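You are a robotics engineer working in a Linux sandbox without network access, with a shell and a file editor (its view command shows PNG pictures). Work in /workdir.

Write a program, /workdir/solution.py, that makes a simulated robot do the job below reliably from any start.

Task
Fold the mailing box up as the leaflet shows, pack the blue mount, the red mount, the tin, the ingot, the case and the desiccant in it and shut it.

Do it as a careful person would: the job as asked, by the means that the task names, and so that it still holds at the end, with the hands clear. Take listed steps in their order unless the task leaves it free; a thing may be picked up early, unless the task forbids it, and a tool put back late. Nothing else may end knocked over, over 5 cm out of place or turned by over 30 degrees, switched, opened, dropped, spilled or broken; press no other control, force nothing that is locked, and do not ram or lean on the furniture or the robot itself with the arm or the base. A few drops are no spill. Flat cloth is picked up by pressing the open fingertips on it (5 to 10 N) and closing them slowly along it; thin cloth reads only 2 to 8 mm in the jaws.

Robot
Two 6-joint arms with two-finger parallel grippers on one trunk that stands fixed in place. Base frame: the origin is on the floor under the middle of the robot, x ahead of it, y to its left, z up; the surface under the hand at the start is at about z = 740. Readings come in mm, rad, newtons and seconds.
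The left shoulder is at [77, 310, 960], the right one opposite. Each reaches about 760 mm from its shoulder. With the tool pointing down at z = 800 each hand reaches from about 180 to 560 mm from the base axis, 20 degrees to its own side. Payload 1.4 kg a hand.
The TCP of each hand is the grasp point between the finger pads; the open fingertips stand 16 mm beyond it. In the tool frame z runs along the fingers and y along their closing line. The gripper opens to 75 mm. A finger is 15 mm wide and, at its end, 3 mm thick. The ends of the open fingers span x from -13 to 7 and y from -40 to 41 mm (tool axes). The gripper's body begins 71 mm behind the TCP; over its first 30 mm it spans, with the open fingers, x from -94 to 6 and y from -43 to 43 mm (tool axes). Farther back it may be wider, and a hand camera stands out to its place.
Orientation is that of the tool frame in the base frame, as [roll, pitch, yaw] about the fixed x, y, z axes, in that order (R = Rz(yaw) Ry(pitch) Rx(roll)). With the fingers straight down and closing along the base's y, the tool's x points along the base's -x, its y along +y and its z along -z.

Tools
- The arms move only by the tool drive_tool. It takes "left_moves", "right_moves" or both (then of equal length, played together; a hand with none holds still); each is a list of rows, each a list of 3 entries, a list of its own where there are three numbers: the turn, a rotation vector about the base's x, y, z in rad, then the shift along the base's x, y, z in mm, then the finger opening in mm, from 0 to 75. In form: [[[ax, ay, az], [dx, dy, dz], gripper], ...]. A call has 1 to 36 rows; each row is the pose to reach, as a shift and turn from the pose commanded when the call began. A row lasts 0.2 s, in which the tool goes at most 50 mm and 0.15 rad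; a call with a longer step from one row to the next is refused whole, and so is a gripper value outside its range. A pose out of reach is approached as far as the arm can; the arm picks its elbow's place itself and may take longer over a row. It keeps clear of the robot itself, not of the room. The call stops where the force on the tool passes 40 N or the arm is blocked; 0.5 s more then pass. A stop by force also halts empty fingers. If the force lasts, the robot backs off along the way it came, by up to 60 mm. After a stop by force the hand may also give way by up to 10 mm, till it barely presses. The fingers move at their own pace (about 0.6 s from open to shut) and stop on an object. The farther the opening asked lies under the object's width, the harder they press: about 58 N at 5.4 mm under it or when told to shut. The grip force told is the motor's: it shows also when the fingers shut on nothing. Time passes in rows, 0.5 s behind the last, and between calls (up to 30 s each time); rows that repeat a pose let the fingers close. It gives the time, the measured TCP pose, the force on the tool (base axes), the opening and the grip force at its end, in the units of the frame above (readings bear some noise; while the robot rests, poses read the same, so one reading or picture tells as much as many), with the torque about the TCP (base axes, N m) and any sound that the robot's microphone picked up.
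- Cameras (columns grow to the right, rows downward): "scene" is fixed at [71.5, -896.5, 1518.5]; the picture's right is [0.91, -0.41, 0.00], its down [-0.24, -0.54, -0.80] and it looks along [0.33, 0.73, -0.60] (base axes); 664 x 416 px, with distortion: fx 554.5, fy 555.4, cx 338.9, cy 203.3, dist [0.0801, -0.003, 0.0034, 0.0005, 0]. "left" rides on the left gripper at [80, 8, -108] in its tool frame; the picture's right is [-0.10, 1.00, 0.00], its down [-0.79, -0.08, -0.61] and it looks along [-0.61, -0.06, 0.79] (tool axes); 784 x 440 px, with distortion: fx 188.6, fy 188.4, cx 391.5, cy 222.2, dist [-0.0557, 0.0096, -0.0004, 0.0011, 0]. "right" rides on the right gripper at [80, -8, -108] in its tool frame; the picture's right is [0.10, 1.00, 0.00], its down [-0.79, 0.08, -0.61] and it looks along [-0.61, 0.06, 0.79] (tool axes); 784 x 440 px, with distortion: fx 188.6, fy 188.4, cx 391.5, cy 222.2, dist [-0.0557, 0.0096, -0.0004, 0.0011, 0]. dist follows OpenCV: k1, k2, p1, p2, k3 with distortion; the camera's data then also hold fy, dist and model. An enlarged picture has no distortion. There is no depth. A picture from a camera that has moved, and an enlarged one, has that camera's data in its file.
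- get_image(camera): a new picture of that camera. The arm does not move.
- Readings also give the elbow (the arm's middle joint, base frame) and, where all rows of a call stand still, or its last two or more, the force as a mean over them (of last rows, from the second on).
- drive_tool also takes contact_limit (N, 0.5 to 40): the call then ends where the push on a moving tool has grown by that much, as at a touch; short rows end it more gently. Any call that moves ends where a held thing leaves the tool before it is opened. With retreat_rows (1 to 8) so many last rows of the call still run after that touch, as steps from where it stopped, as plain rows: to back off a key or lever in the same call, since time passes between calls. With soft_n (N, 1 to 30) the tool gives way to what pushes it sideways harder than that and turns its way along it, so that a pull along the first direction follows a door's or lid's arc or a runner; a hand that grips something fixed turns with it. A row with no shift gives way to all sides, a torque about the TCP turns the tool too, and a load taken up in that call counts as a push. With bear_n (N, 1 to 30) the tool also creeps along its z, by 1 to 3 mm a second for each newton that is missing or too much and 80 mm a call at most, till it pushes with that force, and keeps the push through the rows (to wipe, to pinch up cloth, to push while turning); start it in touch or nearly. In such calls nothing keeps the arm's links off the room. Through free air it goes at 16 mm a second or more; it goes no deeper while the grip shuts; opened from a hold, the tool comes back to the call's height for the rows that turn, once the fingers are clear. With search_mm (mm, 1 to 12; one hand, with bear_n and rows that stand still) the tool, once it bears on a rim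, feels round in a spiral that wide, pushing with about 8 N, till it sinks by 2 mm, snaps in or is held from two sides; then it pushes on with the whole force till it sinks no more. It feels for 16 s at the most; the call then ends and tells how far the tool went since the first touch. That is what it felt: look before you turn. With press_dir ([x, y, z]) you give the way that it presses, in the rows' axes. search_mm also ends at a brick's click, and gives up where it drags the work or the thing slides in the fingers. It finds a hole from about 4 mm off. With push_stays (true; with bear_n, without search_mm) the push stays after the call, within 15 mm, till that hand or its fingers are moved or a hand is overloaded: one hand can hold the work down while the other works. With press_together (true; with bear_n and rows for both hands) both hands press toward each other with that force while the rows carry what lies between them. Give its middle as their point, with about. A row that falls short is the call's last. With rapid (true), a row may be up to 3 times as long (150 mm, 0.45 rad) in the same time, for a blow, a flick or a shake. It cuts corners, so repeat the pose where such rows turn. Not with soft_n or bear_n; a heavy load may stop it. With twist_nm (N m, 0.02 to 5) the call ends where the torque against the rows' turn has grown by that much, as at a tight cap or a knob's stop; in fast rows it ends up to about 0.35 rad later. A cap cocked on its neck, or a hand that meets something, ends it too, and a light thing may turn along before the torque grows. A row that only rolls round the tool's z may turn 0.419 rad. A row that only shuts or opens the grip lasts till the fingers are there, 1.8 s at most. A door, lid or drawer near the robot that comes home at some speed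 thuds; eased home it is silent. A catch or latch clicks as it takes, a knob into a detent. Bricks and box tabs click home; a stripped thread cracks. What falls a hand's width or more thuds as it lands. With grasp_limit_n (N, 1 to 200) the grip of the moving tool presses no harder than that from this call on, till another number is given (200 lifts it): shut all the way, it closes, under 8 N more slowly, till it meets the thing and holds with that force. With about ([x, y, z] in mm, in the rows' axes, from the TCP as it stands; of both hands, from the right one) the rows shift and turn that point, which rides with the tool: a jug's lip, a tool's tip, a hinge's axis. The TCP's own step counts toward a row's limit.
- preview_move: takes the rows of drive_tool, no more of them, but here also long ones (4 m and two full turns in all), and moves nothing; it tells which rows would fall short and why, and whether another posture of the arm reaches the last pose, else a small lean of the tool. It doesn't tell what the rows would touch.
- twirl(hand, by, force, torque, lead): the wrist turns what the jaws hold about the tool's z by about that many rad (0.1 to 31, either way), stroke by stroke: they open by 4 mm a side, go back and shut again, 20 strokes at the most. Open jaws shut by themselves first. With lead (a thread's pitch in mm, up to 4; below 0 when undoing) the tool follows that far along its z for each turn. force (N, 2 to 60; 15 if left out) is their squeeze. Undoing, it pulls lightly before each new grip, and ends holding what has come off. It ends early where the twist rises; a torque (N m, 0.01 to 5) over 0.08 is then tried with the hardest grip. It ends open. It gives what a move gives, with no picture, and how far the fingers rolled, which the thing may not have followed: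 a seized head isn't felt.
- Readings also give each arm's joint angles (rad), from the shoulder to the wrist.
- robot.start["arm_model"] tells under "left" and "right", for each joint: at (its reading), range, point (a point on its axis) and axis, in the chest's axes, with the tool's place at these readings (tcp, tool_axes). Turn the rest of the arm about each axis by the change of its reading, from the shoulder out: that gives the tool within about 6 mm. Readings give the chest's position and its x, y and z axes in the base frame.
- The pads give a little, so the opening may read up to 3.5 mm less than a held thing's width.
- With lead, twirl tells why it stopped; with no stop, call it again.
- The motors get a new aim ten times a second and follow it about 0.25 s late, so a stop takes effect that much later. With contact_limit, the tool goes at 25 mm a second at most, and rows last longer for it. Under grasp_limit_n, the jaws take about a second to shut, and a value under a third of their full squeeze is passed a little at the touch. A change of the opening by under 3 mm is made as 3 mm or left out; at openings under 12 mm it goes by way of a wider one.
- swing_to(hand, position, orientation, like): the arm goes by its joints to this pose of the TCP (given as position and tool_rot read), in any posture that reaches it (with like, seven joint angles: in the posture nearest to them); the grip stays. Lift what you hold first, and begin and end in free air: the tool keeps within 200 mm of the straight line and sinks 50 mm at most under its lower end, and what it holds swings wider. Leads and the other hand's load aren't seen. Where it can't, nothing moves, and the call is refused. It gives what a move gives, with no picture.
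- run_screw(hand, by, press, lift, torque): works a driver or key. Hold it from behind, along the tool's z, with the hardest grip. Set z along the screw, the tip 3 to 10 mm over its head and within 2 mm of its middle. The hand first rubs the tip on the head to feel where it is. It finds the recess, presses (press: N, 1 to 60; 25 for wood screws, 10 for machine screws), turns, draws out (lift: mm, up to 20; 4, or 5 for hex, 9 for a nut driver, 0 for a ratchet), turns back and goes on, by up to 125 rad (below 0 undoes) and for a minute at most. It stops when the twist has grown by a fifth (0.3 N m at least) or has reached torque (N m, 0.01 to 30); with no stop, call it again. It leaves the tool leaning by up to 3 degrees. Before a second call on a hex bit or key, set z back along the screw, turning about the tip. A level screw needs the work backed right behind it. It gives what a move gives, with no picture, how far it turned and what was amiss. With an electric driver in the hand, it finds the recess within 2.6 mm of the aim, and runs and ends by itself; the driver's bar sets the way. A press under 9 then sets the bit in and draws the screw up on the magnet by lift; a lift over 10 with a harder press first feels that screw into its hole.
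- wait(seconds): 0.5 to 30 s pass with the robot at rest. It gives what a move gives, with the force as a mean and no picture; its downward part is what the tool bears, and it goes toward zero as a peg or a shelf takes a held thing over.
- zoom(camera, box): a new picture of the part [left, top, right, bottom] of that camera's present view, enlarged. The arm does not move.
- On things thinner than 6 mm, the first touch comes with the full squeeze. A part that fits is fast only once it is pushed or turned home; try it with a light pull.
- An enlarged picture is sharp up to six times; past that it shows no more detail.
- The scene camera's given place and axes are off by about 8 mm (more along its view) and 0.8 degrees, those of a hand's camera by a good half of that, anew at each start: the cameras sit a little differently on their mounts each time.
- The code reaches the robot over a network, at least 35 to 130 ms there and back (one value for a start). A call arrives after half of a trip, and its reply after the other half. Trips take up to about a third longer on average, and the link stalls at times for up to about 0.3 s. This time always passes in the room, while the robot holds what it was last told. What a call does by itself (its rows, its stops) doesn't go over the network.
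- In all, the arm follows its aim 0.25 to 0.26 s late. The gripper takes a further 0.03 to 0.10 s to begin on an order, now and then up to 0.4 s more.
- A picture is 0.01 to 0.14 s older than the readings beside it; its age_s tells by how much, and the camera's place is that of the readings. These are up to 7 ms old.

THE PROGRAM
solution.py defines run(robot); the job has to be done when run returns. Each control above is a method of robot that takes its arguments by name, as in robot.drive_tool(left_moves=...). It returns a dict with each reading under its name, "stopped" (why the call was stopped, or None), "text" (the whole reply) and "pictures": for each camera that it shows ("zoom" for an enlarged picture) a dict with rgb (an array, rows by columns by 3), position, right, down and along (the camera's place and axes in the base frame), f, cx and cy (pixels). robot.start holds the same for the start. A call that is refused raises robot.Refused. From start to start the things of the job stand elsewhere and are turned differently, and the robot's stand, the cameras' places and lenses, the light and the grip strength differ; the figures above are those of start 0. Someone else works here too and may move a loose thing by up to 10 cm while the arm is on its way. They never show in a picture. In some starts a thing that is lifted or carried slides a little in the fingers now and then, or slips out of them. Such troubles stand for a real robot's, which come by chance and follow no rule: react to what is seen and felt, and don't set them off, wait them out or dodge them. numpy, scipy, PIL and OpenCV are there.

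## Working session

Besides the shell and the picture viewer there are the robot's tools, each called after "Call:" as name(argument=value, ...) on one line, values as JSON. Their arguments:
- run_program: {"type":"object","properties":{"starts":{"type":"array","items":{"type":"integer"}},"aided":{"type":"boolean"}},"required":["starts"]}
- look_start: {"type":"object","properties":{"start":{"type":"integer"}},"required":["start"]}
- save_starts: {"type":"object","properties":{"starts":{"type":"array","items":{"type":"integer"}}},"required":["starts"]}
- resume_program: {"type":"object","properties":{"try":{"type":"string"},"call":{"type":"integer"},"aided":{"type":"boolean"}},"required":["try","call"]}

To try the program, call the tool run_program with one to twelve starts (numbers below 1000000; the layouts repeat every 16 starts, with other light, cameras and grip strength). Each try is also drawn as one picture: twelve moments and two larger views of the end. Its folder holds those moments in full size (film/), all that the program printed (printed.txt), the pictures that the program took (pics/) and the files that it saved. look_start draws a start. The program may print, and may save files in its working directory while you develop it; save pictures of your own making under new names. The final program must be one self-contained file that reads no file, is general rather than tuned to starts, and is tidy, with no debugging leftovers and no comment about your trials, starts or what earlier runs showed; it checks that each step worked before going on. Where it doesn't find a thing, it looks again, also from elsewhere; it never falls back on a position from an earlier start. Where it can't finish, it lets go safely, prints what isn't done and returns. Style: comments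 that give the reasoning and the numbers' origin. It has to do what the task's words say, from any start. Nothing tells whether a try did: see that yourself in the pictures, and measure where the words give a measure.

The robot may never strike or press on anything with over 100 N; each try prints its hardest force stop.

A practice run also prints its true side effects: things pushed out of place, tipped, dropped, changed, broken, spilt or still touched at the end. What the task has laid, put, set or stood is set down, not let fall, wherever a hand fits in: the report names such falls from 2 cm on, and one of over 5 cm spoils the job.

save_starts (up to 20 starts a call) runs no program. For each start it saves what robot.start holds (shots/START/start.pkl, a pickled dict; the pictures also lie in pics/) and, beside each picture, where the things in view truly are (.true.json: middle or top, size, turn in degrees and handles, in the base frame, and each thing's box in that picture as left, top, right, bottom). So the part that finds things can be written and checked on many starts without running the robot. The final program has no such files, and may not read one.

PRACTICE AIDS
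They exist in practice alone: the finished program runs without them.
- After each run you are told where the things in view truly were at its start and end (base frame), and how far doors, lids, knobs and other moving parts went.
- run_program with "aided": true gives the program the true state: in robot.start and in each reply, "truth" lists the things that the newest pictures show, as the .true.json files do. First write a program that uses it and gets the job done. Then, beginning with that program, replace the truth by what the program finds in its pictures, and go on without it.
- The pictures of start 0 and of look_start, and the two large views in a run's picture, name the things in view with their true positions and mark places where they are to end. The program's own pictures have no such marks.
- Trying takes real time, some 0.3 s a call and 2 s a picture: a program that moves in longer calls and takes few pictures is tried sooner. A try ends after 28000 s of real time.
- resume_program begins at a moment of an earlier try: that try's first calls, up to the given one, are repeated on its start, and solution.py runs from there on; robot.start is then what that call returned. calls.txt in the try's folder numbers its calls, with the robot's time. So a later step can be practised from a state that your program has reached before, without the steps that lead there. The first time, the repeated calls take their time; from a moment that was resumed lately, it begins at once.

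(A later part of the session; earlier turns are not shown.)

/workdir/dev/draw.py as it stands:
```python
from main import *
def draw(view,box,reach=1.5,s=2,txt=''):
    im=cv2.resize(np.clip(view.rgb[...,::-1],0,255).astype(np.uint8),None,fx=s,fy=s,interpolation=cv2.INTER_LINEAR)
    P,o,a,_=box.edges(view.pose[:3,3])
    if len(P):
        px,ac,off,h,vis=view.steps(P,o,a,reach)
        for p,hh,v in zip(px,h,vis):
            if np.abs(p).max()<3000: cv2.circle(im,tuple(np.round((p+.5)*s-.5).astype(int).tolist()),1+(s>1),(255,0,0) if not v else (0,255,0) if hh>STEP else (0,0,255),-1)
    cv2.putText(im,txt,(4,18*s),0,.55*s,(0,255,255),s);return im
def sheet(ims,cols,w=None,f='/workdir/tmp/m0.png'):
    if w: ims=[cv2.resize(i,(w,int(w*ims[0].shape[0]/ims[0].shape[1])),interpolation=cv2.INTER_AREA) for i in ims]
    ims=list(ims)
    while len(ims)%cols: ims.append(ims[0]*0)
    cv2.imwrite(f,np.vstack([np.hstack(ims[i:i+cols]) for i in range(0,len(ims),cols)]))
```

```bash
cd /workdir && cat src/e_job.py src/f_carry.py
```

```text
# ---------------------------------------------------------------- what the robot knows

# Fingertip x, y and height over the table, camera side, lean and lean side. The poses turn all
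# joints widely, keep the blank in view and stay clear of the leaflet and of the robot itself.
GAUGING = {
    'left': [(370, 170, 200, 180, 0, 0), (310, 320, 80, 250, 50, 60), (290, 310, 90, 250, 45, 60),
             (360, 160, 160, 90, 40, 240), (380, 140, 180, 80, 40, 240), (440, 390, 90, 140, 50, 150),
             (360, 260, 90, 120, 50, 120), (440, 410, 160, 160, 45, 120), (310, 300, 180, 220, 50, 150),
             (370, 120, 80, 230, 35, 210), (440, 50, 80, 250, 50, 210), (380, 30, 160, 200, 0, 120)],
    'right': [(320, 50, 160, 160, 25, 150), (320, 60, 170, 220, 40, 180), (440, 50, 170, 210, 25, 180),
              (400, -20, 160, 270, 45, 300), (320, -50, 120, 270, 50, 300), (350, -70, 90, 240, 50, 240),
              (400, -80, 90, 170, 55, 240), (390, -10, 90, 110, 50, 270), (300, 60, 140, 130, 45, 240),
              (360, -100, 100, 120, 45, 300), (310, -100, 90, 150, 45, 330)]}
RESTS = {'left': (330, 450, 210, 190, 0, 0), 'right': (330, -300, 210, 180, 0, 0)}
FINGER_ENDS = np.array([[4.6, -39.6, 16], [4.6, 39.6, 16]])  # the corners that a hand's camera sees topmost


def stance(x, y, height, *orientation):
    return put(upright(*orientation), (x, y, TABLE + height))


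class Job:
    """The robot and what it has seen."""

    def __init__(self, robot):
        self.rig = Rig(robot)
        self.left, self.right = self.rig.left, self.rig.right
        self.box = Box(on_table(420, 170))  # the middle of the search for it
        self.items = make_items()
        self.table = None  # the table's top on the map
        self.far = self.leaflet_end = None  # x of the leaflet's foot, and y of its right end
        self.forks = 0  # counts them, so that no two in a row are alike
        self.offset = 0.0  # along x, of all places at which the box is worked on

    def view(self, arm, pose=None):
        if pose is not None:
            self.travel(arm, pose)
            self.rig.wait(0.5)
        return View(self.rig.call('get_image', camera=arm.name)['pictures'][arm.name], arm.eye())

    def lifted(self, pose):
        """A pose of the base frame, raised if need be till the fingertips clear the box."""
        return shift(0, 0, max(0, self.box.corners()[:, 2].max() + 28 - apply(pose, TIP)[2])) @ pose

    def rise(self, arm):
        here = arm.pose(arm.aim)
        if gap(here, self.lifted(here))[0] > 8:
            self.rig.move(arm, inv(self.rig.frame) @ self.lifted(here), slack=70)

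    def travel(self, arm, pose, opening=None):
        """Goes over the box to a pose of the base frame."""
        self.rise(arm)
        if arm.unsure:
            with contextlib.suppress(Failed):
                self.rig.recover(arm)
        self.rig.swing(arm, self.lifted(pose), opening)
        if gap(pose, self.lifted(pose))[0] > 1:
            self.rig.move(arm, inv(self.rig.frame) @ pose, mm=22)

    def approach(self, arm, pose, opening):
        self.travel(arm, self.rig.frame @ pose, opening)

    def let_go(self):
        """Frees whatever the hands hold or press, and draws them back along the fingers and up."""
        for arm in (self.right, self.left):
            if apply(arm.pose(), TIP)[2] < self.box.corners()[:, 2].max() + 20:
                with contextlib.suppress(Failed):
                    self.rig.move(arm, self.rig.where(arm), mm=15)
                    self.rig.grip(arm, min(arm.width + 16, 75), grasp_limit_n=200)
                    self.rig.move(arm, self.rig.where(arm) @ shift(0, 0, -45), mm=15)
                with contextlib.suppress(Failed):
                    self.rise(arm)

    def rest(self, arm):
        pose = stance(*RESTS[arm.name])
        if gap(arm.pose(), pose)[0] > 25:
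            self.travel(arm, pose, 75)

    def spot(self, x, y, yaw=0.0):
        return on_table(x + self.offset, y, yaw)

    def settle(self, pose):
        self.box.pose = self.rig.frame = pose

    def look(self, *hinges, arm=None):
        """Measures the box anew. The named hinges may have moved far since it was last seen.

        In one view two angles of a panel can look alike, so each is seen from over both sides.
        """
        views, arm = [], arm or self.left
        spots = [(-70, 20, 0, 0), (125, 20, 0, 13)]  # u, v, the camera's turn and the lean
        if arm is self.right:
            spots = [(-70, -10, 160, 10), (50, -10, 160, 15)]
        elif any('back wall' in lineage(name) for name in hinges):
            spots += [(-40, 170, 80, 0), (125, 250, 0, 13)]
        for dv, side in ((0, 90), (-60, 130), (50, 110)):
            side += np.clip(self.box.place[2], -30, 30)
            try:
                self.rest(self.right if arm is self.left else self.left)
                for u, v, more, lean in spots:
                    x, y, _ = apply(self.box.pose, (u, v + dv, 0))
                    x, back = np.clip(x, 310, min(self.far - 75, 505)), 160 if arm is self.left else 240
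                    views.append(self.view(arm, self.lifted(stance(x, y, 125, side + more, lean, back))))
            except Failed:
                self.let_go()
                continue
            if track(views, self.box, hinges):
                self.settle(self.box.pose)
                return views
        raise Failed('the box is not to be made out')


def scan(views, box, name):
    """Sets a hinge to the angle at which the views show most of the edges that they should."""
    def score(angle):
        box.angles[name] = angle
        found, seen = evidence(views, box, reach=2)
        return found - 0.5 * seen - 0.05 * abs(angle - expected)

    panel, expected = PANELS[name], box.angles[name]
    lever = ((RIM[MOVED_BY[RIM_PANEL, HINGES.index(name)]] - panel.hinge) @ panel.out).max()
    merit, box.angles[name] = max((score(angle), angle) for angle in np.arange(*panel.span, np.degrees(2.8 / lever)))
    return merit


def track(views, box, hinges):
    """Fits the box to the views, and tells whether they bear the result out."""
    poses, named = [view.pose for view in views], np.isin(HINGES, hinges)
    steady = ~MOVED_BY[RIM_PANEL][:, named].any(1)
    for ranges in ((36, 8, 4, 2), (120, 42, 10, 6)):
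        trial = Box(box.pose, box.angles)
        for view, pose in zip(views, poses):
            view.pose = pose
        search(views, trial, *ranges, steady)
        refine(views, trial, np.r_[20, 20, 10, np.full(len(HINGES), 0.01)], (0.01, 0.01), (10, 7, 5, 3), steady)
        for name in hinges:
            scan(views, trial, name)
        refine(views, trial, np.r_[20, 20, 10, np.where(named, 10, 0.7)], (0.15, 0.8), (4, 3, 2, 2))
        found, seen = evidence(views, trial)
        if found > 80 and found > 0.75 * seen:
            box.pose, box.angles = trial.pose, trial.angles
            return True
    return False


def finger_pixels(views, mount):
    """Where the ends of the open fingers are in a hand's pictures."""
    bright = np.percentile([view.rgb[150:270, :, 0] for view in views], 75, axis=0).astype(np.float32)
    views[0].pose, pixels = mount, []
    for column, row in views[0].project(FINGER_ENDS)[0].astype(int):
        patch = cv2.resize(bright[row - 172:row - 128, column - 22:column + 22], None, fx=4, fy=4)
        rows, columns = np.nonzero(patch <= (np.percentile(patch, 3) + np.median(patch[:30])) / 2)
        top = np.array([columns[rows < rows.min() + 8].mean(), rows.min()])
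        pixels.append((top + 0.5) / 4 - 22.5 + (column, row))
    return np.array(pixels)


def fit_arm(arm, box, sightings, box_doubt, rounds, fingers=None):
    """Fits the arm's errors to camera poses measured against the blank; gives each one's miss."""
    def misses(x):
        blank = on_table(*x[22:])
        rows = [white @ nudge_of(inv(blank @ pose) @ arm.eye(q, x[:22])) for q, pose, white, _ in sightings]
        if fingers is not None:
            view = sightings[0][3]
            view.pose = arm.mount @ nudge(x[16:22])
            rows.append(np.r_[(view.project(FINGER_ENDS)[0] - fingers).ravel() / 0.6, 0, 0])
        return np.array(rows)

    x, usual = np.r_[arm.errors, box.place], np.r_[USUAL_ERRORS, box.place]
    prior = np.r_[ERROR_SPREAD, [box_doubt] * 3] ** -2.0
    for _ in range(rounds):
        miss, step = misses(x), np.zeros(25)
        J = np.stack([(misses(x + 0.01 * e) - miss) * 100 for e in np.eye(25)], -1)
        for scale in (np.inf, 12, 6, 4):
            weight = 1 / (1 + ((miss + J @ step) ** 2).sum(1) / scale ** 2)
            step = -np.linalg.solve(np.einsum('n,nij,nik->jk', weight, J, J) + np.diag(prior),
                                    np.einsum('n,nij,ni->j', weight, J, miss) + prior * (x - usual))
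        x = x + step
    arm.errors, box.pose = x[:22], on_table(*x[22:])
    return np.linalg.norm(misses(x), axis=1)[:len(sightings)]


def sight_blank(view, box, lost):
    """The camera's pose in the frame of the flat blank and its weighting, if the blank is seen."""
    blank = Box(box.pose)
    search([view], blank, *((176, 180, 16, 7.5) if lost else (48, 10, 8, 2.5)))
    if lost:
        box.pose = blank.pose
    spread = refine([view], blank, np.full(3 + len(HINGES), 0.01), (5, 30), (24, 18, 12, 8, 5, 3, 2, 2))
    found, seen = evidence([view], blank)
    if found > 110 and found > 0.8 * seen:
        # The arm does not come to rest twice alike: that adds about 0.08 degrees and 0.5 mm.
        spread = 0.5 * spread[-6:, -6:] + np.diag(np.repeat([0.08, 0.5], 3) ** 2)
        return inv(blank.pose) @ view.pose, np.linalg.inv(np.linalg.cholesky(spread))
    return None


def gauge_arm(job, arm):
    """Measures an arm's errors against the flat blank. The left arm also fixes where that lies."""
    sightings, box_doubt = [], 50 if arm is job.left else 0.01
    for pose in GAUGING[arm.name]:
        view = job.view(arm, stance(*pose))
        seen = sight_blank(view, job.box, lost=arm is job.left and not sightings)
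        if seen:
            sightings.append((arm.joints, *seen, view))
            fit_arm(arm, job.box, sightings, box_doubt, 1)
    job.rest(arm)
    if len(sightings) < 7:
        return None
    views = [sighting[3] for sighting in sightings]
    good = fit_arm(arm, job.box, sightings, box_doubt, 2, finger_pixels(views, arm.mount)) < 7
    for q, _, _, view in sightings:
        view.pose = arm.eye(q)
    return views if good.sum() >= max(7, len(good) - 2) else None


def gauge(job):
    """Finds the blank, the errors of both arms, and how much room the table has."""
    job.rest(job.right)
    for _ in range(3):
        views = gauge_arm(job, job.left)
        more = views and gauge_arm(job, job.right)
        if more:
            measure_room(job, views + more)
            before = job.box.place
            job.look()
            if np.abs(job.box.place - before).max() < 7:  # else it was moved meanwhile
                return
    raise Failed('the blank was not seen well enough to gauge the arms')


def measure_room(job, views):
    """The table's near edge and the leaflet's foot bound the strip in which the box is folded."""
    wood, _ = chart(views, 'wood', 0)
    local = apply(inv(job.box.pose), grid(MAP_X, MAP_Y, TABLE))
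    blank = np.any([panel.covers(local, 6) for panel in PANELS.values()], axis=0)
    strip = (MAP_Y > -200) & (MAP_Y < 450)
    top = cv2.medianBlur(((wood > 0.5) | blank).astype(np.uint8), 5)
    top = cv2.morphologyEx(top, cv2.MORPH_CLOSE, disc(36))[:, strip] > 0  # closes over the things
    middle = np.searchsorted(MAP_X, 420)
    near = np.percentile(MAP_X[top.argmax(0)], 70)
    ends = np.where(top[middle:].all(0), MAP_X[-1], MAP_X[middle + top[middle:].argmin(0)])
    job.far = np.percentile(ends[MAP_Y[strip] > 50], 15)
    # The places are laid out for a strip that holds at least x from 335 to 545.
    job.offset = np.clip(max(near - 335, 0) + min(job.far - 545, 0), -40, 40)
    job.near = near
    job.leaflet_end = MAP_Y[strip][np.argmax(ends < job.far + 80)] - 15
# ---------------------------------------------------------------- moving the things

SURVEY = [(320, -400, 190, 100, 0, 0), (470, -400, 190, 100, 10, 180), (470, -220, 190, 260, 10, 190),
          (320, -220, 190, 260, 0, 0), (320, -20, 190, 270, 0, 0), (460, -20, 190, 270, 15, 215)]
GRIP_HEIGHT = 6.0  # of the fingertips over the underside of what they hold


def hand_points():
    """Points on the shut fingers and on the rest of the hand, and which way each moves on opening."""
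    def block(low, high, step):
        return np.array(list(itertools.product(*[np.linspace(a, b, int((b - a) / step) + 2)
                                                 for a, b in zip(low, high)])))

    one = np.vstack([block((np.interp(-z, [-16, 5, 35, 62], [-7, -22, -45, -88]), 0, z),
                           (6, np.interp(-z, [-16, -3, 3, 15, 30, 50], [3, 6, 8, 12, 18, 26]), z + 0.1), 12)[::2]
                     for z in np.linspace(16, -66, 12)])
    body = np.vstack([block((-96, -44, -95), (8, 44, -71), 22), block((72, -21, -135), (100, 21, -100), 22),
                      block((-74, -30, -200), (-14, 30, -110), 35)])
    return np.vstack([one, one * (1, -1, 1), body]), np.r_[np.ones(len(one)), -np.ones(len(one)), np.zeros(len(body))]


HAND, HAND_SIDE = hand_points()


def room(job, tool, opening, item):
    """How near the hand at this pose comes to anything but the item, in mm."""
    points = apply(tool, HAND + np.outer(HAND_SIDE, Y) * opening / 2)
    x, y, z = points.T
    gaps = [z[HAND[:, 2] < -25].min() - TABLE - 8, np.maximum(x - 190, z - 905)[z > 830].min(initial=99),
            np.maximum(job.far + 0.2 * (z - TABLE) - x, job.leaflet_end - y).min() - 15]
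    gaps += [other.distance(points).min() for other in job.items if other is not item]
    for M, panel in zip(job.box.frames()[1:], list(PANELS.values())[1:]):
        local = apply(inv(M), points)
        outside = (local[:, :2] @ panel.walls.T - panel.limits).max(1)
        gaps.append(np.maximum(outside, np.abs(local[:, 2] - CARD / 2) - CARD / 2).min())
    return min(gaps)


def survey(job):
    """Finds the six things and the table's top."""
    views = [job.view(job.right, stance(*pose)) for pose in SURVEY]
    wood, _ = chart(views, 'wood', 0)
    if job.table is None:
        top = cv2.morphologyEx((wood > 0.5).astype(np.uint8), cv2.MORPH_OPEN, disc(9))
        job.table = cv2.morphologyEx(top, cv2.MORPH_CLOSE, disc(70)) > 0
    missing = [item for item in reversed(sorted(job.items, key=lambda item: item.colour != 'silver'))
               if not item.packed and not item.find(views, possible(job, item))]
    if missing:
        views += [job.view(job.right, stance(x + 30, y + 70, 150, 180, lean, side))
                  for x, y, _, _, lean, side in SURVEY]
        for item in missing:
            if not item.find(views, possible(job, item)):
                raise Failed(f'the {item.name} is not to be found')


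def possible(job, item):
    """Where on the map an item can be. Only the tin can be mixed up, with card and with labels."""
    if item.colour != 'silver':
        return cv2.dilate(job.table.astype(np.uint8), disc(30)) > 0
    points = grid(MAP_X, MAP_Y, TABLE)
    local = apply(inv(job.box.pose), points)
    others = [other.distance(points) > 12 for other in job.items if other is not item and other.pose is not None]
    flat = [panel.covers(local, 10) for name, panel in PANELS.items()
            if all(abs(job.box.angles[link]) < 45 for link in lineage(name))]
    return job.table & np.all(others, axis=0) & ~np.any(flat, axis=0)


def holds(job, item, grasp, poses, opening):
    """Of the item's poses, that at which the right hand is best off: its merit and the pose."""
    arm, best = job.right, (-np.inf, None)
    for pose in poses:
        tool = pose @ grasp
        twist = abs(wrap(heading(tool[:3, 0] * (1, 1, 0)) - heading(arm.points[0] - tool[:3, 3])))
        merit = min(room(job, tool, opening, item), 9) - twist / 60 if twist < 115 else -np.inf
        if merit > best[0]:
            q, miss = arm.solve(tool)
            if max(miss, arm.solve(shift(0, 0, 65) @ tool, q)[1] - 4) < 1.5 and arm.margin(q) > 3:
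                best = (merit, pose)
    return best


def alike(item, pose):
    return [pose @ rigid(turn(Z, angle)) for angle in range(0, 360, 15 if item.round else 180)]


def plan_grasp(job, item, goals):
    """The best way to bring an item to one of the goals: merit, grasp, width, start and goal."""
    best = (-np.inf,)
    ways = [(0, item.width)] if item.round else [(0, item.width), (90, item.length)]
    for (across, width), lean in itertools.product(ways, (0, 10, 20, 30, 40, 48, -10, -20, -30, -40, -50)):
        if best[0] > 18 - abs(lean) / 8:
            continue
        grasp = put(upright(across, lean, across), (0, 0, GRIP_HEIGHT + 6 * sin(abs(lean))), (-2, 0, 14))
        first, start = holds(job, item, grasp, alike(item, item.pose), min(width + 20, 75))
        if first + 9 - abs(lean) / 8 > best[0]:
            second, goal = holds(job, item, grasp, goals, width + 8)
            merit = first + second - abs(lean) / 8 - 3 * max(0, 4 - min(first, second))
            if merit > best[0]:
                best = (merit, grasp, width, start, goal)
    return best


def spy(job, item, tool):
    """Looks for the item again from over a grasp, and tells whether it is still there."""
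    before = item.pose
    views = [job.view(job.right, shift(0, 0, 75) @ tool @ shift(-25, 0, 0))]
    pose, quality = item.match(views, *before[:2, 3])
    if quality > 0.55 and np.linalg.norm(pose[:3, 3] - before[:3, 3]) < 8:
        item.pose = pose
        return item.round or abs(wrap(heading(pose[:3, 0]) - heading(before[:3, 0]), 180)) < 13
    job.rig.swing(job.right, shift(0, 0, 130) @ tool)
    survey(job)
    if np.linalg.norm(item.pose[:3, 3] - before[:3, 3]) > 4:
        return False
    item.pose = before
    job.travel(job.right, shift(0, 0, 75) @ tool)
    return True


def transfer(job, item, goals):
    """Takes an item to one of the goals with the right hand, and tells whether it got there."""
    rig, arm = job.rig, job.right
    merit, *plan = plan_grasp(job, item, goals)
    if not plan:
        raise Failed(f'the {item.name} is out of reach')
    grasp, width, start, goal = plan
    rig.grip(arm, 75, 0)
    if not spy(job, item, start @ grasp):
        return False
    start = min(alike(item, item.pose), key=lambda pose: gap(pose, start)[1])
    frame, rig.frame = rig.frame, np.eye(4)
    take, leave = start @ grasp, goal @ grasp
    try:
        rig.move(arm, shift(0, 0, 35) @ take, min(width + 20, 75))
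        rig.move(arm, take, mm=12)
        rig.grip(arm, 0, 3, grasp_limit_n=30)
        if abs(arm.width - width) > 6:
            raise Failed(f'the {item.name} is not in the fingers')
        # It is carried low, so that it would not fall far; it is only raised to pass the box.
        walls = job.box.corners()[:, 2].max() > TABLE + 20
        height = 62 if walls and start[1, 3] > job.box.pose[1, 3] - 160 else 34
        rig.move(arm, shift(0, 0, height) @ take, mm=15)
        if walls and goal[1, 3] > job.box.pose[1, 3] - 90:
            ahead = shift(0, job.box.pose[1, 3] - 140 - goal[1, 3], 0) @ leave
            rig.swing(arm, shift(0, 0, height) @ ahead)
            rig.move(arm, [shift(0, 0, 61) @ ahead, shift(0, 0, 59) @ leave], mm=25)
        else:
            rig.swing(arm, shift(0, 0, height) @ leave)
        rig.move(arm, shift(0, 0, 26) @ leave, mm=20)
        rig.steer(arm, shift(0, 0, 24) @ leave)
        rig.move(arm, shift(0, 0, -2) @ leave, mm=10)
        done = abs(arm.width - width) < 6
        item.pose = goal
    except Failed:
        done = False
    rig.grip(arm, min(width + (8 if done else 20), 75), 1, grasp_limit_n=200)
    rig.move(arm, shift(0, 0, max(0, TABLE + 85 - rig.tip(arm)[2])) @ arm.pose(), mm=25, slack=70)
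    rig.frame = frame
    return done


def in_the_way(job, points, sweep):
    """Whether things at these points would be met by the blank or by the hands that fold it."""
    x, y = points[..., 0] - job.offset, points[..., 1]
    met = (y > -140) & (x > 250) & (x < 555)
    for pose in sweep:
        local = apply(inv(pose), points)
        met |= (np.abs(local[..., 0]) < 180) & (local[..., 1] > -175) | (np.abs(local[..., 0]) < 130) & (local[..., 1] > -225)
    return met


def parking(job, item, barred):
    """Free places for an item, the handiest first."""
    points = grid(MAP_X, MAP_Y, TABLE)
    edge = cv2.distanceTransform(job.table.astype(np.uint8), cv2.DIST_L2, 5) * CELL
    space = np.min([other.distance(points) for other in job.items if other is not item], axis=0)
    reach = np.linalg.norm((points - job.right.points[0])[..., :2], axis=-1)
    cost = (np.maximum(reach - 440, 0) + 3 * np.maximum(260 - reach, 0) + 6 * np.maximum(70 - space, 0)
            + 0.15 * np.linalg.norm(points - item.pose[:3, 3], axis=-1) + 3 * np.maximum(60 - edge, 0))
    cost[barred | (edge < 40) | (space < 42) | (points[..., 0] < 270)] = np.inf
    for _ in range(4):
        i, j = np.unravel_index(cost.argmin(), cost.shape)
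        if np.isfinite(cost[i, j]):
            facing = heading(points[i, j] - job.right.points[0])
            yield alike(item, on_table(MAP_X[i], MAP_Y[j], facing)) + alike(item, on_table(MAP_X[i], MAP_Y[j], facing + 90)) * (not item.round)
        cost[max(i - 10, 0):i + 11, max(j - 10, 0):j + 11] = np.inf


def clear_way(job):
    """Sets aside what lies where the box is to be folded."""
    job.rest(job.left)
    survey(job)
    drawn = shift(*lack(job)) @ job.box.pose
    sweep = [between(drawn, job.spot(370, 187), t, np.zeros(3)) for t in np.linspace(0, 1, 6)]
    sweep += [job.box.pose, job.spot(385, 160, 27)]
    barred = cv2.dilate(in_the_way(job, grid(MAP_X, MAP_Y, TABLE), sweep).astype(np.uint8), disc(12)) > 0
    for _ in range(16):
        blocking = [item for item in job.items if in_the_way(job, item.pose[:3, 3], sweep)]
        if not blocking:
            job.rest(job.right)
            return
        choices = [(plan_grasp(job, item, goals)[0], item, goals) for item in blocking
                   for goals in itertools.islice(parking(job, item, barred), 2)]
        if not choices:
            break
        _, item, goals = max(choices, key=lambda choice: choice[0])
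        if not transfer(job, item, goals):
            survey(job)
    raise Failed('no room could be made for folding')
```

```bash
cd /workdir && cat src/g_fold.py
```

```text
# ---------------------------------------------------------------- ways to handle card

def spring_back(top):
    """The angle that a crease keeps when it has been held at `top` for 5 s; measured."""
    return (top - 13) / 1.5


def pinch(name, along, out, slant, flip):
    """The tool on the flat blank with a panel between its fingers, which come from its free edge.

    `along` and `out` place the fingertips from the hinge's middle. `slant` turns the tool in the
    panel's plane, and `flip` (1 or -1) tells to which side the camera stands.
    """
    panel = PANELS[name]
    way = -(cos(slant) * panel.out + sin(slant) * panel.along)
    return put(pointing(way, flip * np.cross(Z, way)), panel.hinge + along * panel.along + out * panel.out)


def repeat(job, what, hinges, done, act, tries=4, **look):
    """Acts and looks till a step is done."""
    for _ in range(tries):
        if done():
            return
        try:
            act()
        except Failed:
            job.let_go()
        job.look(*hinges, **look)
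    if not done():
        raise Failed(what)


def drag(job, way):
    """Shifts the flat blank under a lightly pressed fingertip. It can't be turned like that."""
    rig, arm, start = job.rig, job.left, job.box.pose
    middle, goal = apply(start, (0, 0, CARD)), shift(*way) @ start
    leans = [put(upright(180, lean, 180), middle) for lean in (0, 10, 20, 30)]
    press = inv(start) @ next((pose for pose in leans if arm.solve(shift(0, 0, 60) @ pose)[1] < 1), leans[-1])
    job.approach(arm, shift(0, 0, 15) @ press, 0)
    rig.move(arm, [press, press], push=[None, -6 * Z], mm=6)
    pull = 2.5 * unit(way @ start[:3, :3])  # against the friction of card on wood
    rig.move(arm, inv(start) @ goal @ press, push=pull - 6 * Z, mm=12)
    rig.move(arm, shift(0, 0, 30) @ rig.where(arm), mm=15)
    job.settle(goal)


def bring(job, goal, mm, degrees):
    """Sees to it that the box is near a pose; it is carried there by a side that is up."""
    def there():
        far, angle = gap(job.box.pose, goal)
        return far < mm and np.degrees(angle) < degrees

    def act():
        if job.box.angles['near side'] > 60:
            held = grab(job, 'near side', -10, 24, 0, 1)
        elif gap(job.box.pose, goal)[0] > mm:
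            return drag(job, goal[:3, 3] - job.box.pose[:3, 3])
        else:
            held = grab(job, 'far side', 10, 24, -20, -1)
        carry(job, held, goal)
        release(job, job.left, held)

    repeat(job, 'the box could not be brought to its place', [], there, act, 5)


def carry(job, held, goal):
    """Moves the box over the table by the panel that the left hand holds at the pose `held`."""
    job.rig.move(job.left, [held, inv(job.box.pose) @ goal @ held], mm=15, rad=0.06)
    job.settle(goal)


def clamp(job, arm, poses, opening=0):
    """Shuts the fingers on a panel. Card reads about 1.4 mm, nothing reads 0."""
    job.rig.move(arm, poses, opening, rest=3)
    if arm.width < 0.5:
        raise Failed('no card is in the fingers')


def release(job, arm, pose):
    job.rig.move(arm, pose, 25, rest=1)
    job.rig.move(arm, pose @ shift(0, 0, -50))


def fork(job, name, flip):
    """Bends up a panel that lies too flat to be pinched.

    The outer finger slides over the table against the panel's edge. The inner one comes down on
    the card inside the crease, and its friction bears the squeeze. The hand then leans about
    the inner finger, and the outer one takes the edge up with it.
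    """
    rig, arm, panel = job.rig, job.left, PANELS[name]
    angle = max(job.box.angles[name], 0)
    job.forks += 1
    first, along = ((-4.2, 10), (-3.5, 0), (-5, 18))[job.forks % 3]
    first, top = (first, 22) if angle < 7 else (-1, 27)
    edge = panel.hinge + along * panel.along + panel.length * cos(angle) * panel.out - CARD / 2 * Z
    outer, inner = finger(-flip * 37.5), finger(flip * 37.5)

    def tool(lean, place, point):
        return put((folded(name, {name: 90 + lean}) @ pinch(name, 0, 0, 0, flip))[:3, :3], place, point)

    job.approach(arm, tool(-8, edge + 7 * panel.out + (15 + panel.length * sin(angle)) * Z, outer), 75)
    way = [tool(-8, edge + out * panel.out, outer) for out in (7, 7, -6)]
    rig.move(arm, way, push=[None, -3 * Z, -3 * Z - panel.out], point=outer, mm=8)
    pivot = rig.tip(arm, outer) * (1, 1, 0) - 75 * panel.out + CARD * Z
    force = -21 * Z - 7 * panel.out
    rig.move(arm, [tool(first - 1, pivot, inner), tool(first, pivot, inner)], push=[force / 5, force], point=inner,
             mm=10, rad=0.04)
    rig.grip(arm, panel.length * cos(angle) - 6, 0, grasp_limit_n=13)
    width = arm.width
    inner = finger(flip * width / 2)
    pivot += (75 - width) / 2 * panel.out
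    rig.move(arm, tool(top, pivot, inner), push=-18 * Z - 2.5 * panel.out, point=inner, rad=0.08)
    job.w = (width, arm.width, first, along)
    rig.wait(3)
    job.box.angles[name] = angle + 14
    job.w += (arm.width,)
    inner = finger(flip * arm.width / 2)
    pivot = rig.tip(arm, inner) * (1, 1, 0) + CARD * Z
    rig.move(arm, tool(top, pivot + 4 * Z, inner), [arm.width + 6], point=inner, mm=25, grasp_limit_n=200)
    rig.move(arm, [tool(top / 2, pivot + height * Z, inner) for height in (15, 60)], 75)


def scoop(job, name, along, slant, flip):
    """Pinches a half raised panel from above: the closing outer finger stands it upright.

    Gives how far from the hinge the fingertips hold it.
    """
    rig, arm, panel = job.rig, job.left, PANELS[name]
    angle, low = job.box.angles[name], 7.5 * sin(abs(slant))
    reach, rise = panel.length * cos(angle), panel.length * sin(angle) - CARD / 2
    tool = folded(name, {name: 90}) @ pinch(name, along, 0, slant, flip)

    def at(out, height):
        return shift(*(out * panel.out + (height + low - CARD / 2) * Z)) @ tool

    job.approach(arm, at(reach / 2, rise + 20), reach + 16)
    rig.move(arm, at(reach / 2, CARD), push=-2 * Z, mm=12)
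    # The hand rises as it shuts, so that the panel's edge stays at one height on the finger.
    widths = [share * reach for share in (1, 0.75, 0.5, 0.3)]
    edges = [panel.length * unit(np.array([width, rise])) for width in widths]
    way = [at(out - width / 2, height - rise + 0.5) for (out, height), width in zip(edges, widths)]
    clamp(job, arm, way + [at(8, edges[-1][1] - rise + 3.5)] * 2, widths + [0, 0])
    return rig.tip(arm)[2] - CARD / 2


def grab(job, name, along, out, slant, flip):
    """Pinches a panel that stands more or less upright; gives the tool's pose."""
    held = folded(name, {name: min(90, job.box.angles[name] + 4)}) @ pinch(name, along, out, slant, flip)
    job.approach(job.left, held @ shift(0, 0, -55), 30)
    job.rig.move(job.left, held, mm=20)
    clamp(job, job.left, held)
    return held


def stand_up(job, side, along, slant, flip, lean_at, end_at):
    """One move toward raising a side, as its present angle allows.

    It is leant far inward at the box pose `lean_at`, since it springs back by 60 degrees.
    """
    rig, arm, name = job.rig, job.left, side + ' side'
    if job.box.angles[name] < 29:
        fork(job, name, flip)
        return
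    if job.box.angles[name] < 58:
        out = scoop(job, name, along, slant, flip)
    else:
        out = PANELS[name].length - 26
        grab(job, name, along, out, slant, flip)

    def at(angle):
        return folded(name, {name: angle}) @ pinch(name, along, out, slant, flip)

    top = 149
    carry(job, at(90), lean_at)
    rig.move(arm, [at(a) for a in np.linspace(90, top, 5)], push=-2 * Z, rad=0.08)
    rig.wait(6)
    rest = spring_back(top)
    # The ears slide off the walls' edges meanwhile, and stay bent outward a little.
    job.box.angles.update({name: rest, side + ' front ear': -9, side + ' back ear': -9})
    rig.move(arm, [at(a) for a in np.linspace(top, rest + 6, 5)[1:]], push=-Z, rad=0.1)
    carry(job, at(rest + 6), end_at)
    release(job, arm, at(rest + 6))


def hold(job, arm, place, R, force):
    """Holds the box down with the shut fingers of one hand."""
    pose = put(R, (*place, CARD))
    job.approach(arm, shift(0, 0, 15) @ pose, 0)
    job.rig.move(arm, [pose, pose], push=[-2 * Z, -force * Z], mm=8)


def unhold(job, arm):
    job.rig.move(arm, shift(0, 0, 30) @ job.rig.where(arm), mm=20)


def bend(job, name, grip, first, top, angles=None):
    """Pinches a panel that stands free and turns it about its crease to `top`.

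    Where the wrist can't lie along the panel, the fingers come at the angle `first`, and turn the
    panel that far as they shut. `angles` are those that other hinges are to have meanwhile.
    """
    rig, arm, now = job.rig, job.left, job.box.angles[name]

    def at(angle):
        return folded(name, {**job.box.angles, **(angles or {}), name: angle}) @ pinch(name, *grip)

    first = max(now, first)
    over = shift(*0.7 * (apply(at(now), TIP) - apply(at(first), TIP))) @ at(first)
    job.approach(arm, over @ shift(0, 0, -50), 40)
    rig.move(arm, over, mm=20)
    clamp(job, arm, at(first))
    rig.move(arm, [at(a) for a in np.linspace(first, top, 9)[1:]], rad=0.12)
    rig.wait(5)
    job.box.angles[name] = rest = spring_back(top)
    rig.move(arm, [at(a) for a in np.linspace(top, max(rest, first), 4)[1:]], rad=0.13)
    release(job, arm, at(max(rest, first)))


def turn_ear(job, side, end):
    """Turns an ear inward from above. The wrist's roll does not reach a straight front ear."""
    s, flip, first = 1 if side == 'far' else -1, *((1, 20) if end == 'front' else (-1, 0))
    stand = {side + ' side': min(86, job.box.angles[side + ' side'] + 4)}
    bend(job, f'{side} {end} ear', (5 * s, 42, 90 * s, flip), first, 147, stand)


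def tip_tray(job, wall, held, top):
    """Creases the front or back wall by tipping the tray over it, held by a side."""
    job.rig.move(job.left, [tipped(wall, a) @ held for a in np.linspace(0, top, 7)], push=-2 * Z, rad=0.08)
    job.rig.wait(4)
    job.rig.move(job.left, [tipped(wall, a) @ held for a in np.linspace(top, 0, 6)[1:]], rad=0.1)


def tipped(wall, angle):
    """The box's tray, tipped up about the hinge of its front or back wall."""
    return inv(folded(wall, {wall: angle}))
```

```bash
cd /workdir && cat src/h_steps.py src/z_run.py; cat dev/exp.py; cat solution.py
```

```text
# ---------------------------------------------------------------- the leaflet's steps

def lack(job):
    """The shift that the flat blank needs for the left hand to work on its far side."""
    x, y, _ = apply(job.box.pose, (120, 10, 0))
    goal = np.clip(y, 90, 330)
    reach = job.left.points[0, 0] + np.sqrt(445 ** 2 - (goal - job.left.points[0, 1]) ** 2)
    return np.array([np.clip(x, 420, min(reach, job.far - 55)) - x, goal - y, 0])


def fold_far_side(job):
    def act():
        if job.box.angles['far side'] < 58 and np.linalg.norm(lack(job)) > 16:
            drag(job, lack(job) + 10 * unit(lack(job)))
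        else:
            stand_up(job, 'far', 20, 0, -1, job.spot(370, 187), job.spot(410, 187))

    job.look()
    repeat(job, 'the far side is not up', ['far side'], lambda: job.box.angles['far side'] > 76, act, 14)


def fold_near_side(job):
    def act():
        bring(job, job.spot(420, 187), 25, 12)
        stand_up(job, 'near', -40, 30, 1, job.spot(385, 160, 27), job.spot(380, 166))

    repeat(job, 'the near side is not up', ['near side'], lambda: job.box.angles['near side'] > 76, act, 10)


def fold_front_ears(job):
    for side, u, holder in (('near', 60, upright(180, 45, -85)), ('far', -60, upright(155, 45, -100))):
        def act():
            bring(job, job.spot(380, 166), 20, 6)
            hold(job, job.right, (u, -165), holder, 8)
            turn_ear(job, side, 'front')
            unhold(job, job.right)

        name = side + ' front ear'
        repeat(job, f'the {name} is not folded', [name], lambda: job.box.angles[name] > 74, act)


def crease_front_wall(job):
    """Tips the tray over the front wall, which then stands off the table far enough for a finger."""
    def act():
        held = grab(job, 'near side', -35, 22, 32, 1)
        carry(job, held, job.spot(400, 170))
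        tip_tray(job, 'front wall', held, 55)
        job.box.angles['front wall'] = spring_back(55)
        carry(job, held, job.spot(400, 135))
        release(job, job.left, held)

    repeat(job, 'the front wall is not creased', ['front wall'], lambda: job.box.angles['front wall'] > 19, act)


def astride(v, z, lean, opening, which=1):
    """The right hand with its fingers in line with v, and the leading (1) or trailing one at a place."""
    return put(turn(Y, -8) @ upright(180, lean, -90), (0, v, z), finger(which * opening / 2))


def roll_front_wall(job):
    """One finger lifts the wall, bends its end over the ears and leads that down inside.

    It keeps near the free edge: on a short lever it would push the wall so hard that the ears
    swing in under the inner wall. The other finger comes down outside, so that closing the two
    lays the plies together.
    """
    rig, arm = job.rig, job.right

    def touch(wall, top, inner, out):
        """The v and z of a fingertip that lies on the inner wall's back, `out` from its crease."""
        M = folded('inner wall', {'front wall': wall, 'wall top': top, 'inner wall': inner})
        return apply(M, (0, -141.3 - out, 0))[1:] - (2.5 * max(sin(wall + top + inner), 0), 0)

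    def follow(way, mm):  # v, z, lean, opening, and the push along v and z
        rig.move(arm, [astride(*row[:4]) for row in way], [row[3] for row in way],
                 [np.array([0, *row[4:]]) for row in way], finger(way[-1][3] / 2), mm=mm, rad=0.05, rest=2)

    wall, top = job.box.angles['front wall'], max(job.box.angles['wall top'], 0)
    way = [(*touch(wall - 8 + t * (96 - wall), top + 5 * t, top / 6 + 4 * t, 22 + 9 * t),
            30 - 22 * t, 4 + 42 * t, 3 * t, 0) for t in np.linspace(0, 1, 5)]
    job.approach(arm, astride(way[0][0] - 45, way[0][1], 30, 4), 4)
    follow(way, 10)
    for angle in (12, 25, 42, 60, 78):  # round the wall's top
        if angle > top:
            follow([(*touch(91, angle, 11, 31), 5, 46, 5 * cos(angle + 18), -5.5 * sin(angle + 18))], 6)
    for v, z, *push in ((-50, 43, -0.5, -7), (-52, 36, -0.5, -11), (-57, 28, 0, -13), (-62, 18, 0, -11)):
        follow([(v, z, 0, v + 94, *push)], 6)
        if rig.tip(arm)[2] < 15:
            break
    if rig.tip(arm)[2] > 27:
        raise Failed('the inner wall does not go down')
    rig.move(arm, astride(-83, 6, 0, 0), [8], -6 * Z, mm=3, rest=3)
    rig.grip(arm, 25)
    rig.move(arm, astride(-83, 80, 0, 0))


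def press_wall_top(job, u):
    """Presses the inner wall's tabs into the floor's slots."""
    rig, arm, top = job.rig, job.right, put(upright(270, 8, -130), (u, -82, 52))
    job.approach(arm, shift(0, 0, 10) @ top, 50)
    rig.move(arm, [top] * 3, push=[-3 * Z, -10 * Z, -20 * Z], mm=8, rest=2)
    rig.move(arm, [top, shift(0, 0, 35) @ top], push=[-2 * Z, None])


def fold_front_wall(job):
    rig = job.rig

    def act():
        if job.box.angles['front wall'] < 80:
            bring(job, job.spot(400, 135), 20, 6)
            hold(job, job.left, (0, 50), upright(175, 33, 90), 18)
            try:
                roll_front_wall(job)
            except Failed:
                job.box.angles.update({'front wall': 48, 'wall top': 50, 'inner wall': 8})
                raise
            unhold(job, job.left)
            job.rest(job.left)
            job.box.angles.update({'front wall': 90, 'wall top': 81, 'inner wall': 99, 'near side': 89,
                                   'far side': 89, 'near front ear': 90, 'far front ear': 90})
        for u in (0, -50, 50):  # the middle, then each of the two tabs
            if rig.heard.count('click') < 2:
                press_wall_top(job, u)

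    rig.heard = ''
    repeat(job, 'the front wall has not clicked home', ['front wall'],
           lambda: 'click' in rig.heard and job.box.angles['front wall'] > 80, act)


def fold_back_ears(job):
    """The right hand stands against the front wall, so that the tray can't turn with the ear."""
    rig, stopper = job.rig, put(upright(270, 45, -95), (0, -94.5, 18))
    for side in ('near', 'far'):
        def act():
            bring(job, job.spot(400, 135), 20, 6)
            job.approach(job.right, shift(0, -20, 0) @ stopper, 70)
            rig.move(job.right, stopper, mm=8)
            turn_ear(job, side, 'back')
            rig.move(job.right, shift(0, -25, 7) @ stopper)

        name = side + ' back ear'
        repeat(job, f'the {name} is not folded', [name], lambda: job.box.angles[name] > 74, act)


def fold_back_wall(job):
    """The wall stays up by a third of the way, and holds the lid off the table."""
    def act():
        bring(job, job.spot(400, 135), 20, 6)
        held = grab(job, 'near side', 35, 24, -18, 1)
        carry(job, held, job.spot(400, 95, 10))
        tip_tray(job, 'back wall', held, 84)
        job.box.angles['back wall'] = 30
        carry(job, held, job.spot(405, 70))
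        release(job, job.left, held)

    repeat(job, 'the back wall is not folded', ['back wall'], lambda: job.box.angles['back wall'] > 20, act)


def fold_wings(job):
    """The wrist's range takes a wing half of the way; a second grip takes it past square."""
    ways = {'near wing': ((job.spot(405, 70), (48, 28, 65, -1), 0, 105), (job.spot(405, 40, 13), (48, 28, 68, 1), 80, 157)),
            'far wing': ((job.spot(405, 40, 13), (48, 28, 90, -1), 0, 98), (job.spot(405, 40, 13), (35, 22, 40, 1), 75, 157))}
    for name, (start, finish) in ways.items():
        def act():
            place, *way = start if job.box.angles[name] < 40 else finish
            bring(job, place, 15, 4)
            bend(job, name, *way)

        repeat(job, f'the {name} is not folded', ['back wall', name], lambda: job.box.angles[name] > 86, act, 6)


def fold_flap(job):
    """The flap is only folded square: it is its spring that holds the lid shut."""
    def act():
        bring(job, job.spot(405, 40, 13), 25, 14)
        bend(job, 'flap', (0, 17, -15, -1), 0, 94)

    repeat(job, 'the flap is not folded', ['back wall', 'flap'], lambda: job.box.angles['flap'] > 40, act)


def inside(job, item):
    """Whether an item stands where neither the walls nor the lid's wings and flap will meet it."""
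    rim = np.c_[item.outline()[0], np.zeros(36)]
    u, v, _ = apply(inv(job.box.pose) @ item.pose, rim).T
    return np.abs(u).max() < 83 and v.min() > -63 and v.max() < 76


def pack_item(job, item):
    """Brings an item to its slot, by way of a handier place if it can't be taken well for that."""
    def best(choices):
        return max(((plan_grasp(job, item, goals)[0], goals) for goals in choices), key=lambda pair: pair[0])

    u, v, yaw = item.slot
    for _ in range(8):
        slot = job.box.pose @ rigid(turn(Z, yaw), (u, v, CARD))
        merit, goals = best([alike(item, slot)])
        barred = grid(MAP_X, MAP_Y, TABLE)[..., 1] > job.box.pose[1, 3] - 175
        other, places = best([[], *parking(job, item, barred)]) if merit < 9 else (-np.inf, [])
        if other > merit + 4:
            if not transfer(job, item, places):
                survey(job)
            continue
        if transfer(job, item, goals):
            pose, quality = item.match(job.look(arm=job.right), *slot[:2, 3], CARD)
            say('PLACED', item.name, apply(inv(job.box.pose), pose[:3, 3]), quality, merit)
            item.pose = pose
            item.packed = quality > 0.4 and inside(job, item)
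            if item.packed:
                return
        survey(job)
    raise Failed(f'the {item.name} is not packed')


def pack(job):
    bring(job, job.spot(403, 45), 20, 7)
    job.look(arm=job.right)
    for item in job.items:
        if not item.packed:
            pack_item(job, item)


def sweep_lid(job):
    """The left hand brings the lid over, and holds it with the flap well above the front wall.

    Its fingertip keeps to one spot near the lid's end: sliding, it would drag the box along.
    """
    rig, wall, lid = job.rig, job.box.angles['back wall'], job.box.angles['lid']

    def behind(wall, lid, opening=75):
        lean = np.interp(wall + lid, [30, 90, 135, 155], [35, 20, 14, 35])
        place = apply(folded('lid', {'back wall': wall, 'lid': lid}), (0, 273, 0))
        return put(turn(Y, -15) @ upright(180, lean, 90), place, finger(opening / 2))

    # Till the lid is upright the push would shift the box, so the right hand holds its front wall.
    held, grip = wall + lid < 105, astride(-83.3, 22, 0, 0)
    if held:
        job.approach(job.right, shift(0, 0, 45) @ grip, 35)
        rig.move(job.right, grip, mm=20)
        rig.move(job.right, [grip, grip], 0, push=[None, -5 * Z], rest=3)
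    job.approach(job.left, behind(wall, lid) @ shift(0, 18, -65), 75)
    way = [behind(a, lid) for a in np.linspace(wall, 90, 7)]
    rig.move(job.left, [way[0] @ shift(0, 18, 0)] + way, mm=22)
    if held:
        rig.move(job.right, grip, 35, rest=1)
        rig.move(job.right, [shift(0, 0, 45) @ grip, astride(-190, 130, 40, 0)], [35, 0])
    rig.move(job.left, [behind(88, a) for a in np.linspace(lid, max(lid, 50), 7)[1:]], push=-Z, mm=22)
    rig.move(job.left, [behind(88, 60, 50), behind(88, 67, 0)], [50, 0], -Z, finger(0), mm=8)
    job.box.angles.update({'back wall': 88, 'lid': 67})


def tuck_flap(job):
    """One finger of the right hand folds the flap under, and the other presses the lid after it."""
    rig, arm = job.rig, job.right

    def on_flap(lid, flap, lean=30, opening=56):
        place = apply(folded('flap', {'back wall': 88, 'lid': lid, 'flap': flap}), (0, 297.6 + 24, 0))
        return astride(*place[1:], lean, opening, -1)

    job.approach(arm, shift(0, -10, 20) @ on_flap(67, 52, 42, 0), 0)
    rig.move(arm, [on_flap(67, 52, 42, 0), on_flap(71, 56, 42, 0)], push=[None, -1.5 * Z], mm=10)
    # The left hand's shut fingers, set on the table, bear the push from behind.
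    brace = put(turn(Y, -8) @ upright(180, 14, 90), (0, 97, 0))
    rig.move(job.left, [shift(0, 20, 20) @ rig.where(job.left), shift(0, 25, 95) @ brace, shift(0, 15, 12) @ brace,
                        shift(0, 0, 5) @ brace], mm=25)
    rig.steer(job.left, shift(0, 0, 4) @ brace)
    rig.move(job.left, brace, push=-12 * Z, mm=5)
    rig.move(arm, on_flap(71, 58), [56], -1.5 * Z, mm=4)
    for lid, flap, *push in ((72, 75, 1.8, -1.5), (73, 92, 3, -1.5), (74, 110, 3.7, -1.8), (80, 110, 3.7, -2.5)):
        rig.move(arm, on_flap(lid, flap), push=np.array([0, *push]), point=finger(-28), mm=5, rest=1)
        if flap > 100:
            rig.steer(arm, on_flap(lid, flap))
    v, z = rig.tip(arm, finger(-28))[1:]
    rig.move(arm, astride(v, 58, 12, 56, -1), push=np.array([0, 3, -2]), point=finger(-28), rad=0.06)
    rig.move(arm, astride(-20, 62, 0, 56), push=-2 * Z, point=finger(28), mm=5, rad=0.06)
    rig.move(arm, astride(-20, 49, -12, 56), push=-2 * Z, point=finger(28), mm=5, rad=0.06, rest=2)
    rig.move(arm, shift(0, 0, 30) @ rig.where(arm), mm=8)
    rig.move(job.left, [brace, shift(0, 20, 20) @ brace], mm=15)
    job.box.angles.update({'back wall': 87, 'lid': 92, 'flap': 84, 'near wing': 90, 'far wing': 90})


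def shut(job):
    job.look('back wall', 'lid')
    sweep_lid(job)
    tuck_flap(job)
    rig = job.rig
    rig.move(job.left, put(upright(180, 20, 90), (0, 260, 120)), 75)
    for u, v, z, side, lean in ((0, -190, 130, 270, 20), (-70, -150, 130, 240, 20), (80, -150, 130, 300, 20)):
        rig.move(job.right, put(upright(side, lean, -100), (u, v, z)), 75)
        rig.wait(2)
        views = [job.view(job.right)]
        track(views, job.box, ['lid'])
# ---------------------------------------------------------------- the job

STEPS = [gauge, clear_way, fold_far_side, fold_near_side, fold_front_ears, crease_front_wall,
         fold_front_wall, fold_back_ears, fold_back_wall, fold_wings, fold_flap, pack, shut]
"""dev harness: logs, checkpoints, truth comparison"""
import sys,os,glob,pickle,time,traceback,inspect
import main
from main import *
from draw import draw
np.set_printoptions(precision=1,suppress=True,linewidth=200)
import cfg
LOG=open('log.txt','w');FULL=open('full.txt','w');N=[0];T={};NOW={};TM=[0]
def say(*a): print(f'[{N[0]} {TM[0]:.0f}s]',*a,file=LOG,flush=True)
main.say=say
def who():
    f=sys._getframe(2);o=[]
    while f and len(o)<2:
        if f.f_code.co_filename.endswith(('main.py','cfg.py')) and f.f_code.co_name not in('call','play','move','swing','grip','steer','view','wait','travel','approach','rise','clamp','<listcomp>'): o.append(f.f_code.co_name+(f':{f.f_lineno}' if not o else ''))
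        f=f.f_back
    return '<'.join(o)
TRUE={n:'mailing box '+n.replace('near','left').replace('far','right').replace('wing','lid wing').replace('flap','lid flap') for n in HINGES}
_call=Rig.call
def call(s,name,**k):
    r=_call(s,name,**k);print(N[0]+1,name,np.round(s.left.command[:3,3],1),np.round(s.right.command[:3,3],1),np.degrees(s.left.aim+s.left.bias),r['text'] if name!='get_image' else '',file=FULL,flush=True);N[0]+=1;TM[0]=r.get('t',TM[0])
    if 'truth' in r and r.get('pictures'):
        for t in r['truth']: T[t['name']]=t;NOW[t['name']]=t
    if name=='drive_tool':
        a=s.left if 'left_moves' in k else s.right
        ex=[l for l in r['text'].split('\n') if not l.startswith(('t:','left_','right_','chest','left joints','right joints'))]
        say('   ',who(),a.name[0],'tip',s.tip(a),'lag',s.tip(a)-apply(inv(s.frame)@a.pose(a.aim),TIP),'o',a.width,'F',r[a.name+'_contact_force'],'m',round(a.margin(a.joints)),r['stopped'] or '',*[e[:200] for e in ex])
        if cfg.FILM and any(w in who() for w in cfg.FILM): film(s)
    return r
Rig.call=call
SC={}
def film(s,p=(0,0,20),w=110):
    if not SC: return
    v=SC['v'];c=v.project(apply(s.frame,p)[None])[0][0];c=np.clip(c,[w,w*.62],[663-w,415-w*.62])
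    r=s.robot.zoom(camera='scene',box=[int(x) for x in(c[0]-w,c[1]-w*.62,c[0]+w,c[1]+w*.62)]);N[0]+=1
    t={t['name']:t for t in r.get('truth',[])};b=t.get('mailing box',{})
    say('      film',{''.join(w[0] for w in n.split()):t[m]['now'] for n,m in TRUE.items() if m in t and abs(t[m]['now'])>1},b.get('centre'),b.get('yaw'))
_track=main.track
def track(views,box,hinges):
    d=pickle.dumps(([(v.picture,v.pose) for v in views],box.pose,dict(box.angles),hinges,dict(NOW)))
    t0=time.process_time();p0=box.place;ok=_track(views,box,hinges);b=NOW.get('mailing box')
    err={n:(round(box.angles[n]),NOW[m]['now']) for n,m in TRUE.items() if m in NOW and (n in hinges or abs(box.angles[n]-NOW[m]['now'])>3)}
    e=box.place-[*b['centre'][:2],b['yaw']] if b else np.zeros(3)
    say('LOOK',who(),ok,box.place,'moved',box.place-p0,'err',e,'ev',np.array(evidence(views,box)),err or {n:round(box.angles[n]) for n in hinges},f'{time.process_time()-t0:.1f}s')
    os.makedirs('looks',exist_ok=True);open(f'looks/{N[0]:04d}.pkl','wb').write(d);NOW.clear()
    return ok
main.track=track
_vi=View.__init__
def vi(s,p,pose): _vi(s,p,pose);s.picture=p
View.__init__=vi
def wrapf(name,after):
    f=getattr(main,name)
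    def g(*a,**k):
        r=f(*a,**k);after(r,*a,**k);return r
    setattr(main,name,g)
wrapf('fit_arm',lambda r,arm,box,s,d,n,f=None: f is not None and say('FIT',arm.name,r,arm.errors,box.place))
wrapf('measure_room',lambda r,job,v: say('ROOM',job.near,job.far,job.leaflet_end,job.offset))
def itemerr(job): return [(i.name[:4],i.pose[:2,3]-T[i.name]['centre'][:2] if i.name in T else i.pose[:2,3],*([] if i.round or i.name not in T else [round(wrap(heading(i.pose[:3,0])-T[i.name]['yaw'],180))])) for i in job.items if i.pose is not None]
wrapf('survey',lambda r,job: say('SURVEY',*itemerr(job)))
wrapf('spy',lambda r,job,item,t: say('SPY',r,[e for e in itemerr(job) if e[0]==item.name[:4]]))
wrapf('transfer',lambda r,job,item,g: say('TRANSFER',item.name,r,item.pose[:3,3]))
_lg=Job.let_go
def lg(s): say('LETGO');film(s.rig);_lg(s)
Job.let_go=lg
wrapf('fork',lambda r,job,n,*a: say('FORK',n,job.w,round(job.box.angles[n])))
def fi(s,*a):
    Exception.__init__(s,*a);f=sys._getframe(1);o=[]
    while f and len(o)<5: o.append(f'{f.f_code.co_name}:{f.f_lineno}');f=f.f_back
    say('RAISE',str(a[0]).replace('stopped in ','')[:90],*o[1:])
Failed.__init__=fi
Arm.unsure=False
def key(r): return f"{r['t']:.1f}_{r['left_position'][0]:.0f}_{r['right_position'][1]:.0f}"
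def run(robot):
    first=0
    if robot.start['t']==0:
        job=Job(robot);p=robot.start['pictures']['scene'];SC['v']=View(p,camera_pose(p));SC['v'].picture=None
    else:
        c=[pickle.load(open(f,'rb')) for f in glob.glob('/workdir/runs/*/ck_*.pkl') if abs(float(f.split('_')[-1][:-4])-robot.start['t'])<cfg.TOL]
        d=min(c,key=lambda d:np.abs(d[0].left.reading[:3,3]-robot.start['left_position']).sum()+np.abs(d[0].right.reading[:3,3]-robot.start['right_position']).sum()+abs(d[5]-robot.start['t']))
        job,name,N[0],sc,t,TM[0]=d;SC.update(sc);T.update(t);job.rig.robot=robot;first=[s.__name__ for s in STEPS].index(name) if name!='end' else len(STEPS)
        for it,new in zip(job.items,make_items()): it.slot=new.slot
    steps=cfg.steps(main,STEPS,first)
    try:
        for i,step in enumerate(steps+[None]):
            name=step.__name__ if step else (STEPS[STEPS.index(steps[-1])+1].__name__ if steps[-1] in STEPS[:-1] else cfg.NEXT)
            job.rig.robot=None;pickle.dump((job,name,N[0],SC,T,TM[0]),open(f'ck_{name}_{N[0]}_{TM[0]:.1f}.pkl','wb'));job.rig.robot=robot
            say('STEP',name,f'cpu {time.process_time():.0f}')
            if step: step(job)
        say('DONE')
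    except Exception as e:
        say('FAILED',repr(e),*traceback.format_tb(e.__traceback__)[-4:] if not isinstance(e,Failed) else [f.name+':'+str(f.lineno) for f in traceback.extract_tb(e.__traceback__)]);film(job.rig)
import sys, traceback
sys.path.insert(0,'/workdir/dev')
def run(robot):
    import exp
    exp.run(robot)
```

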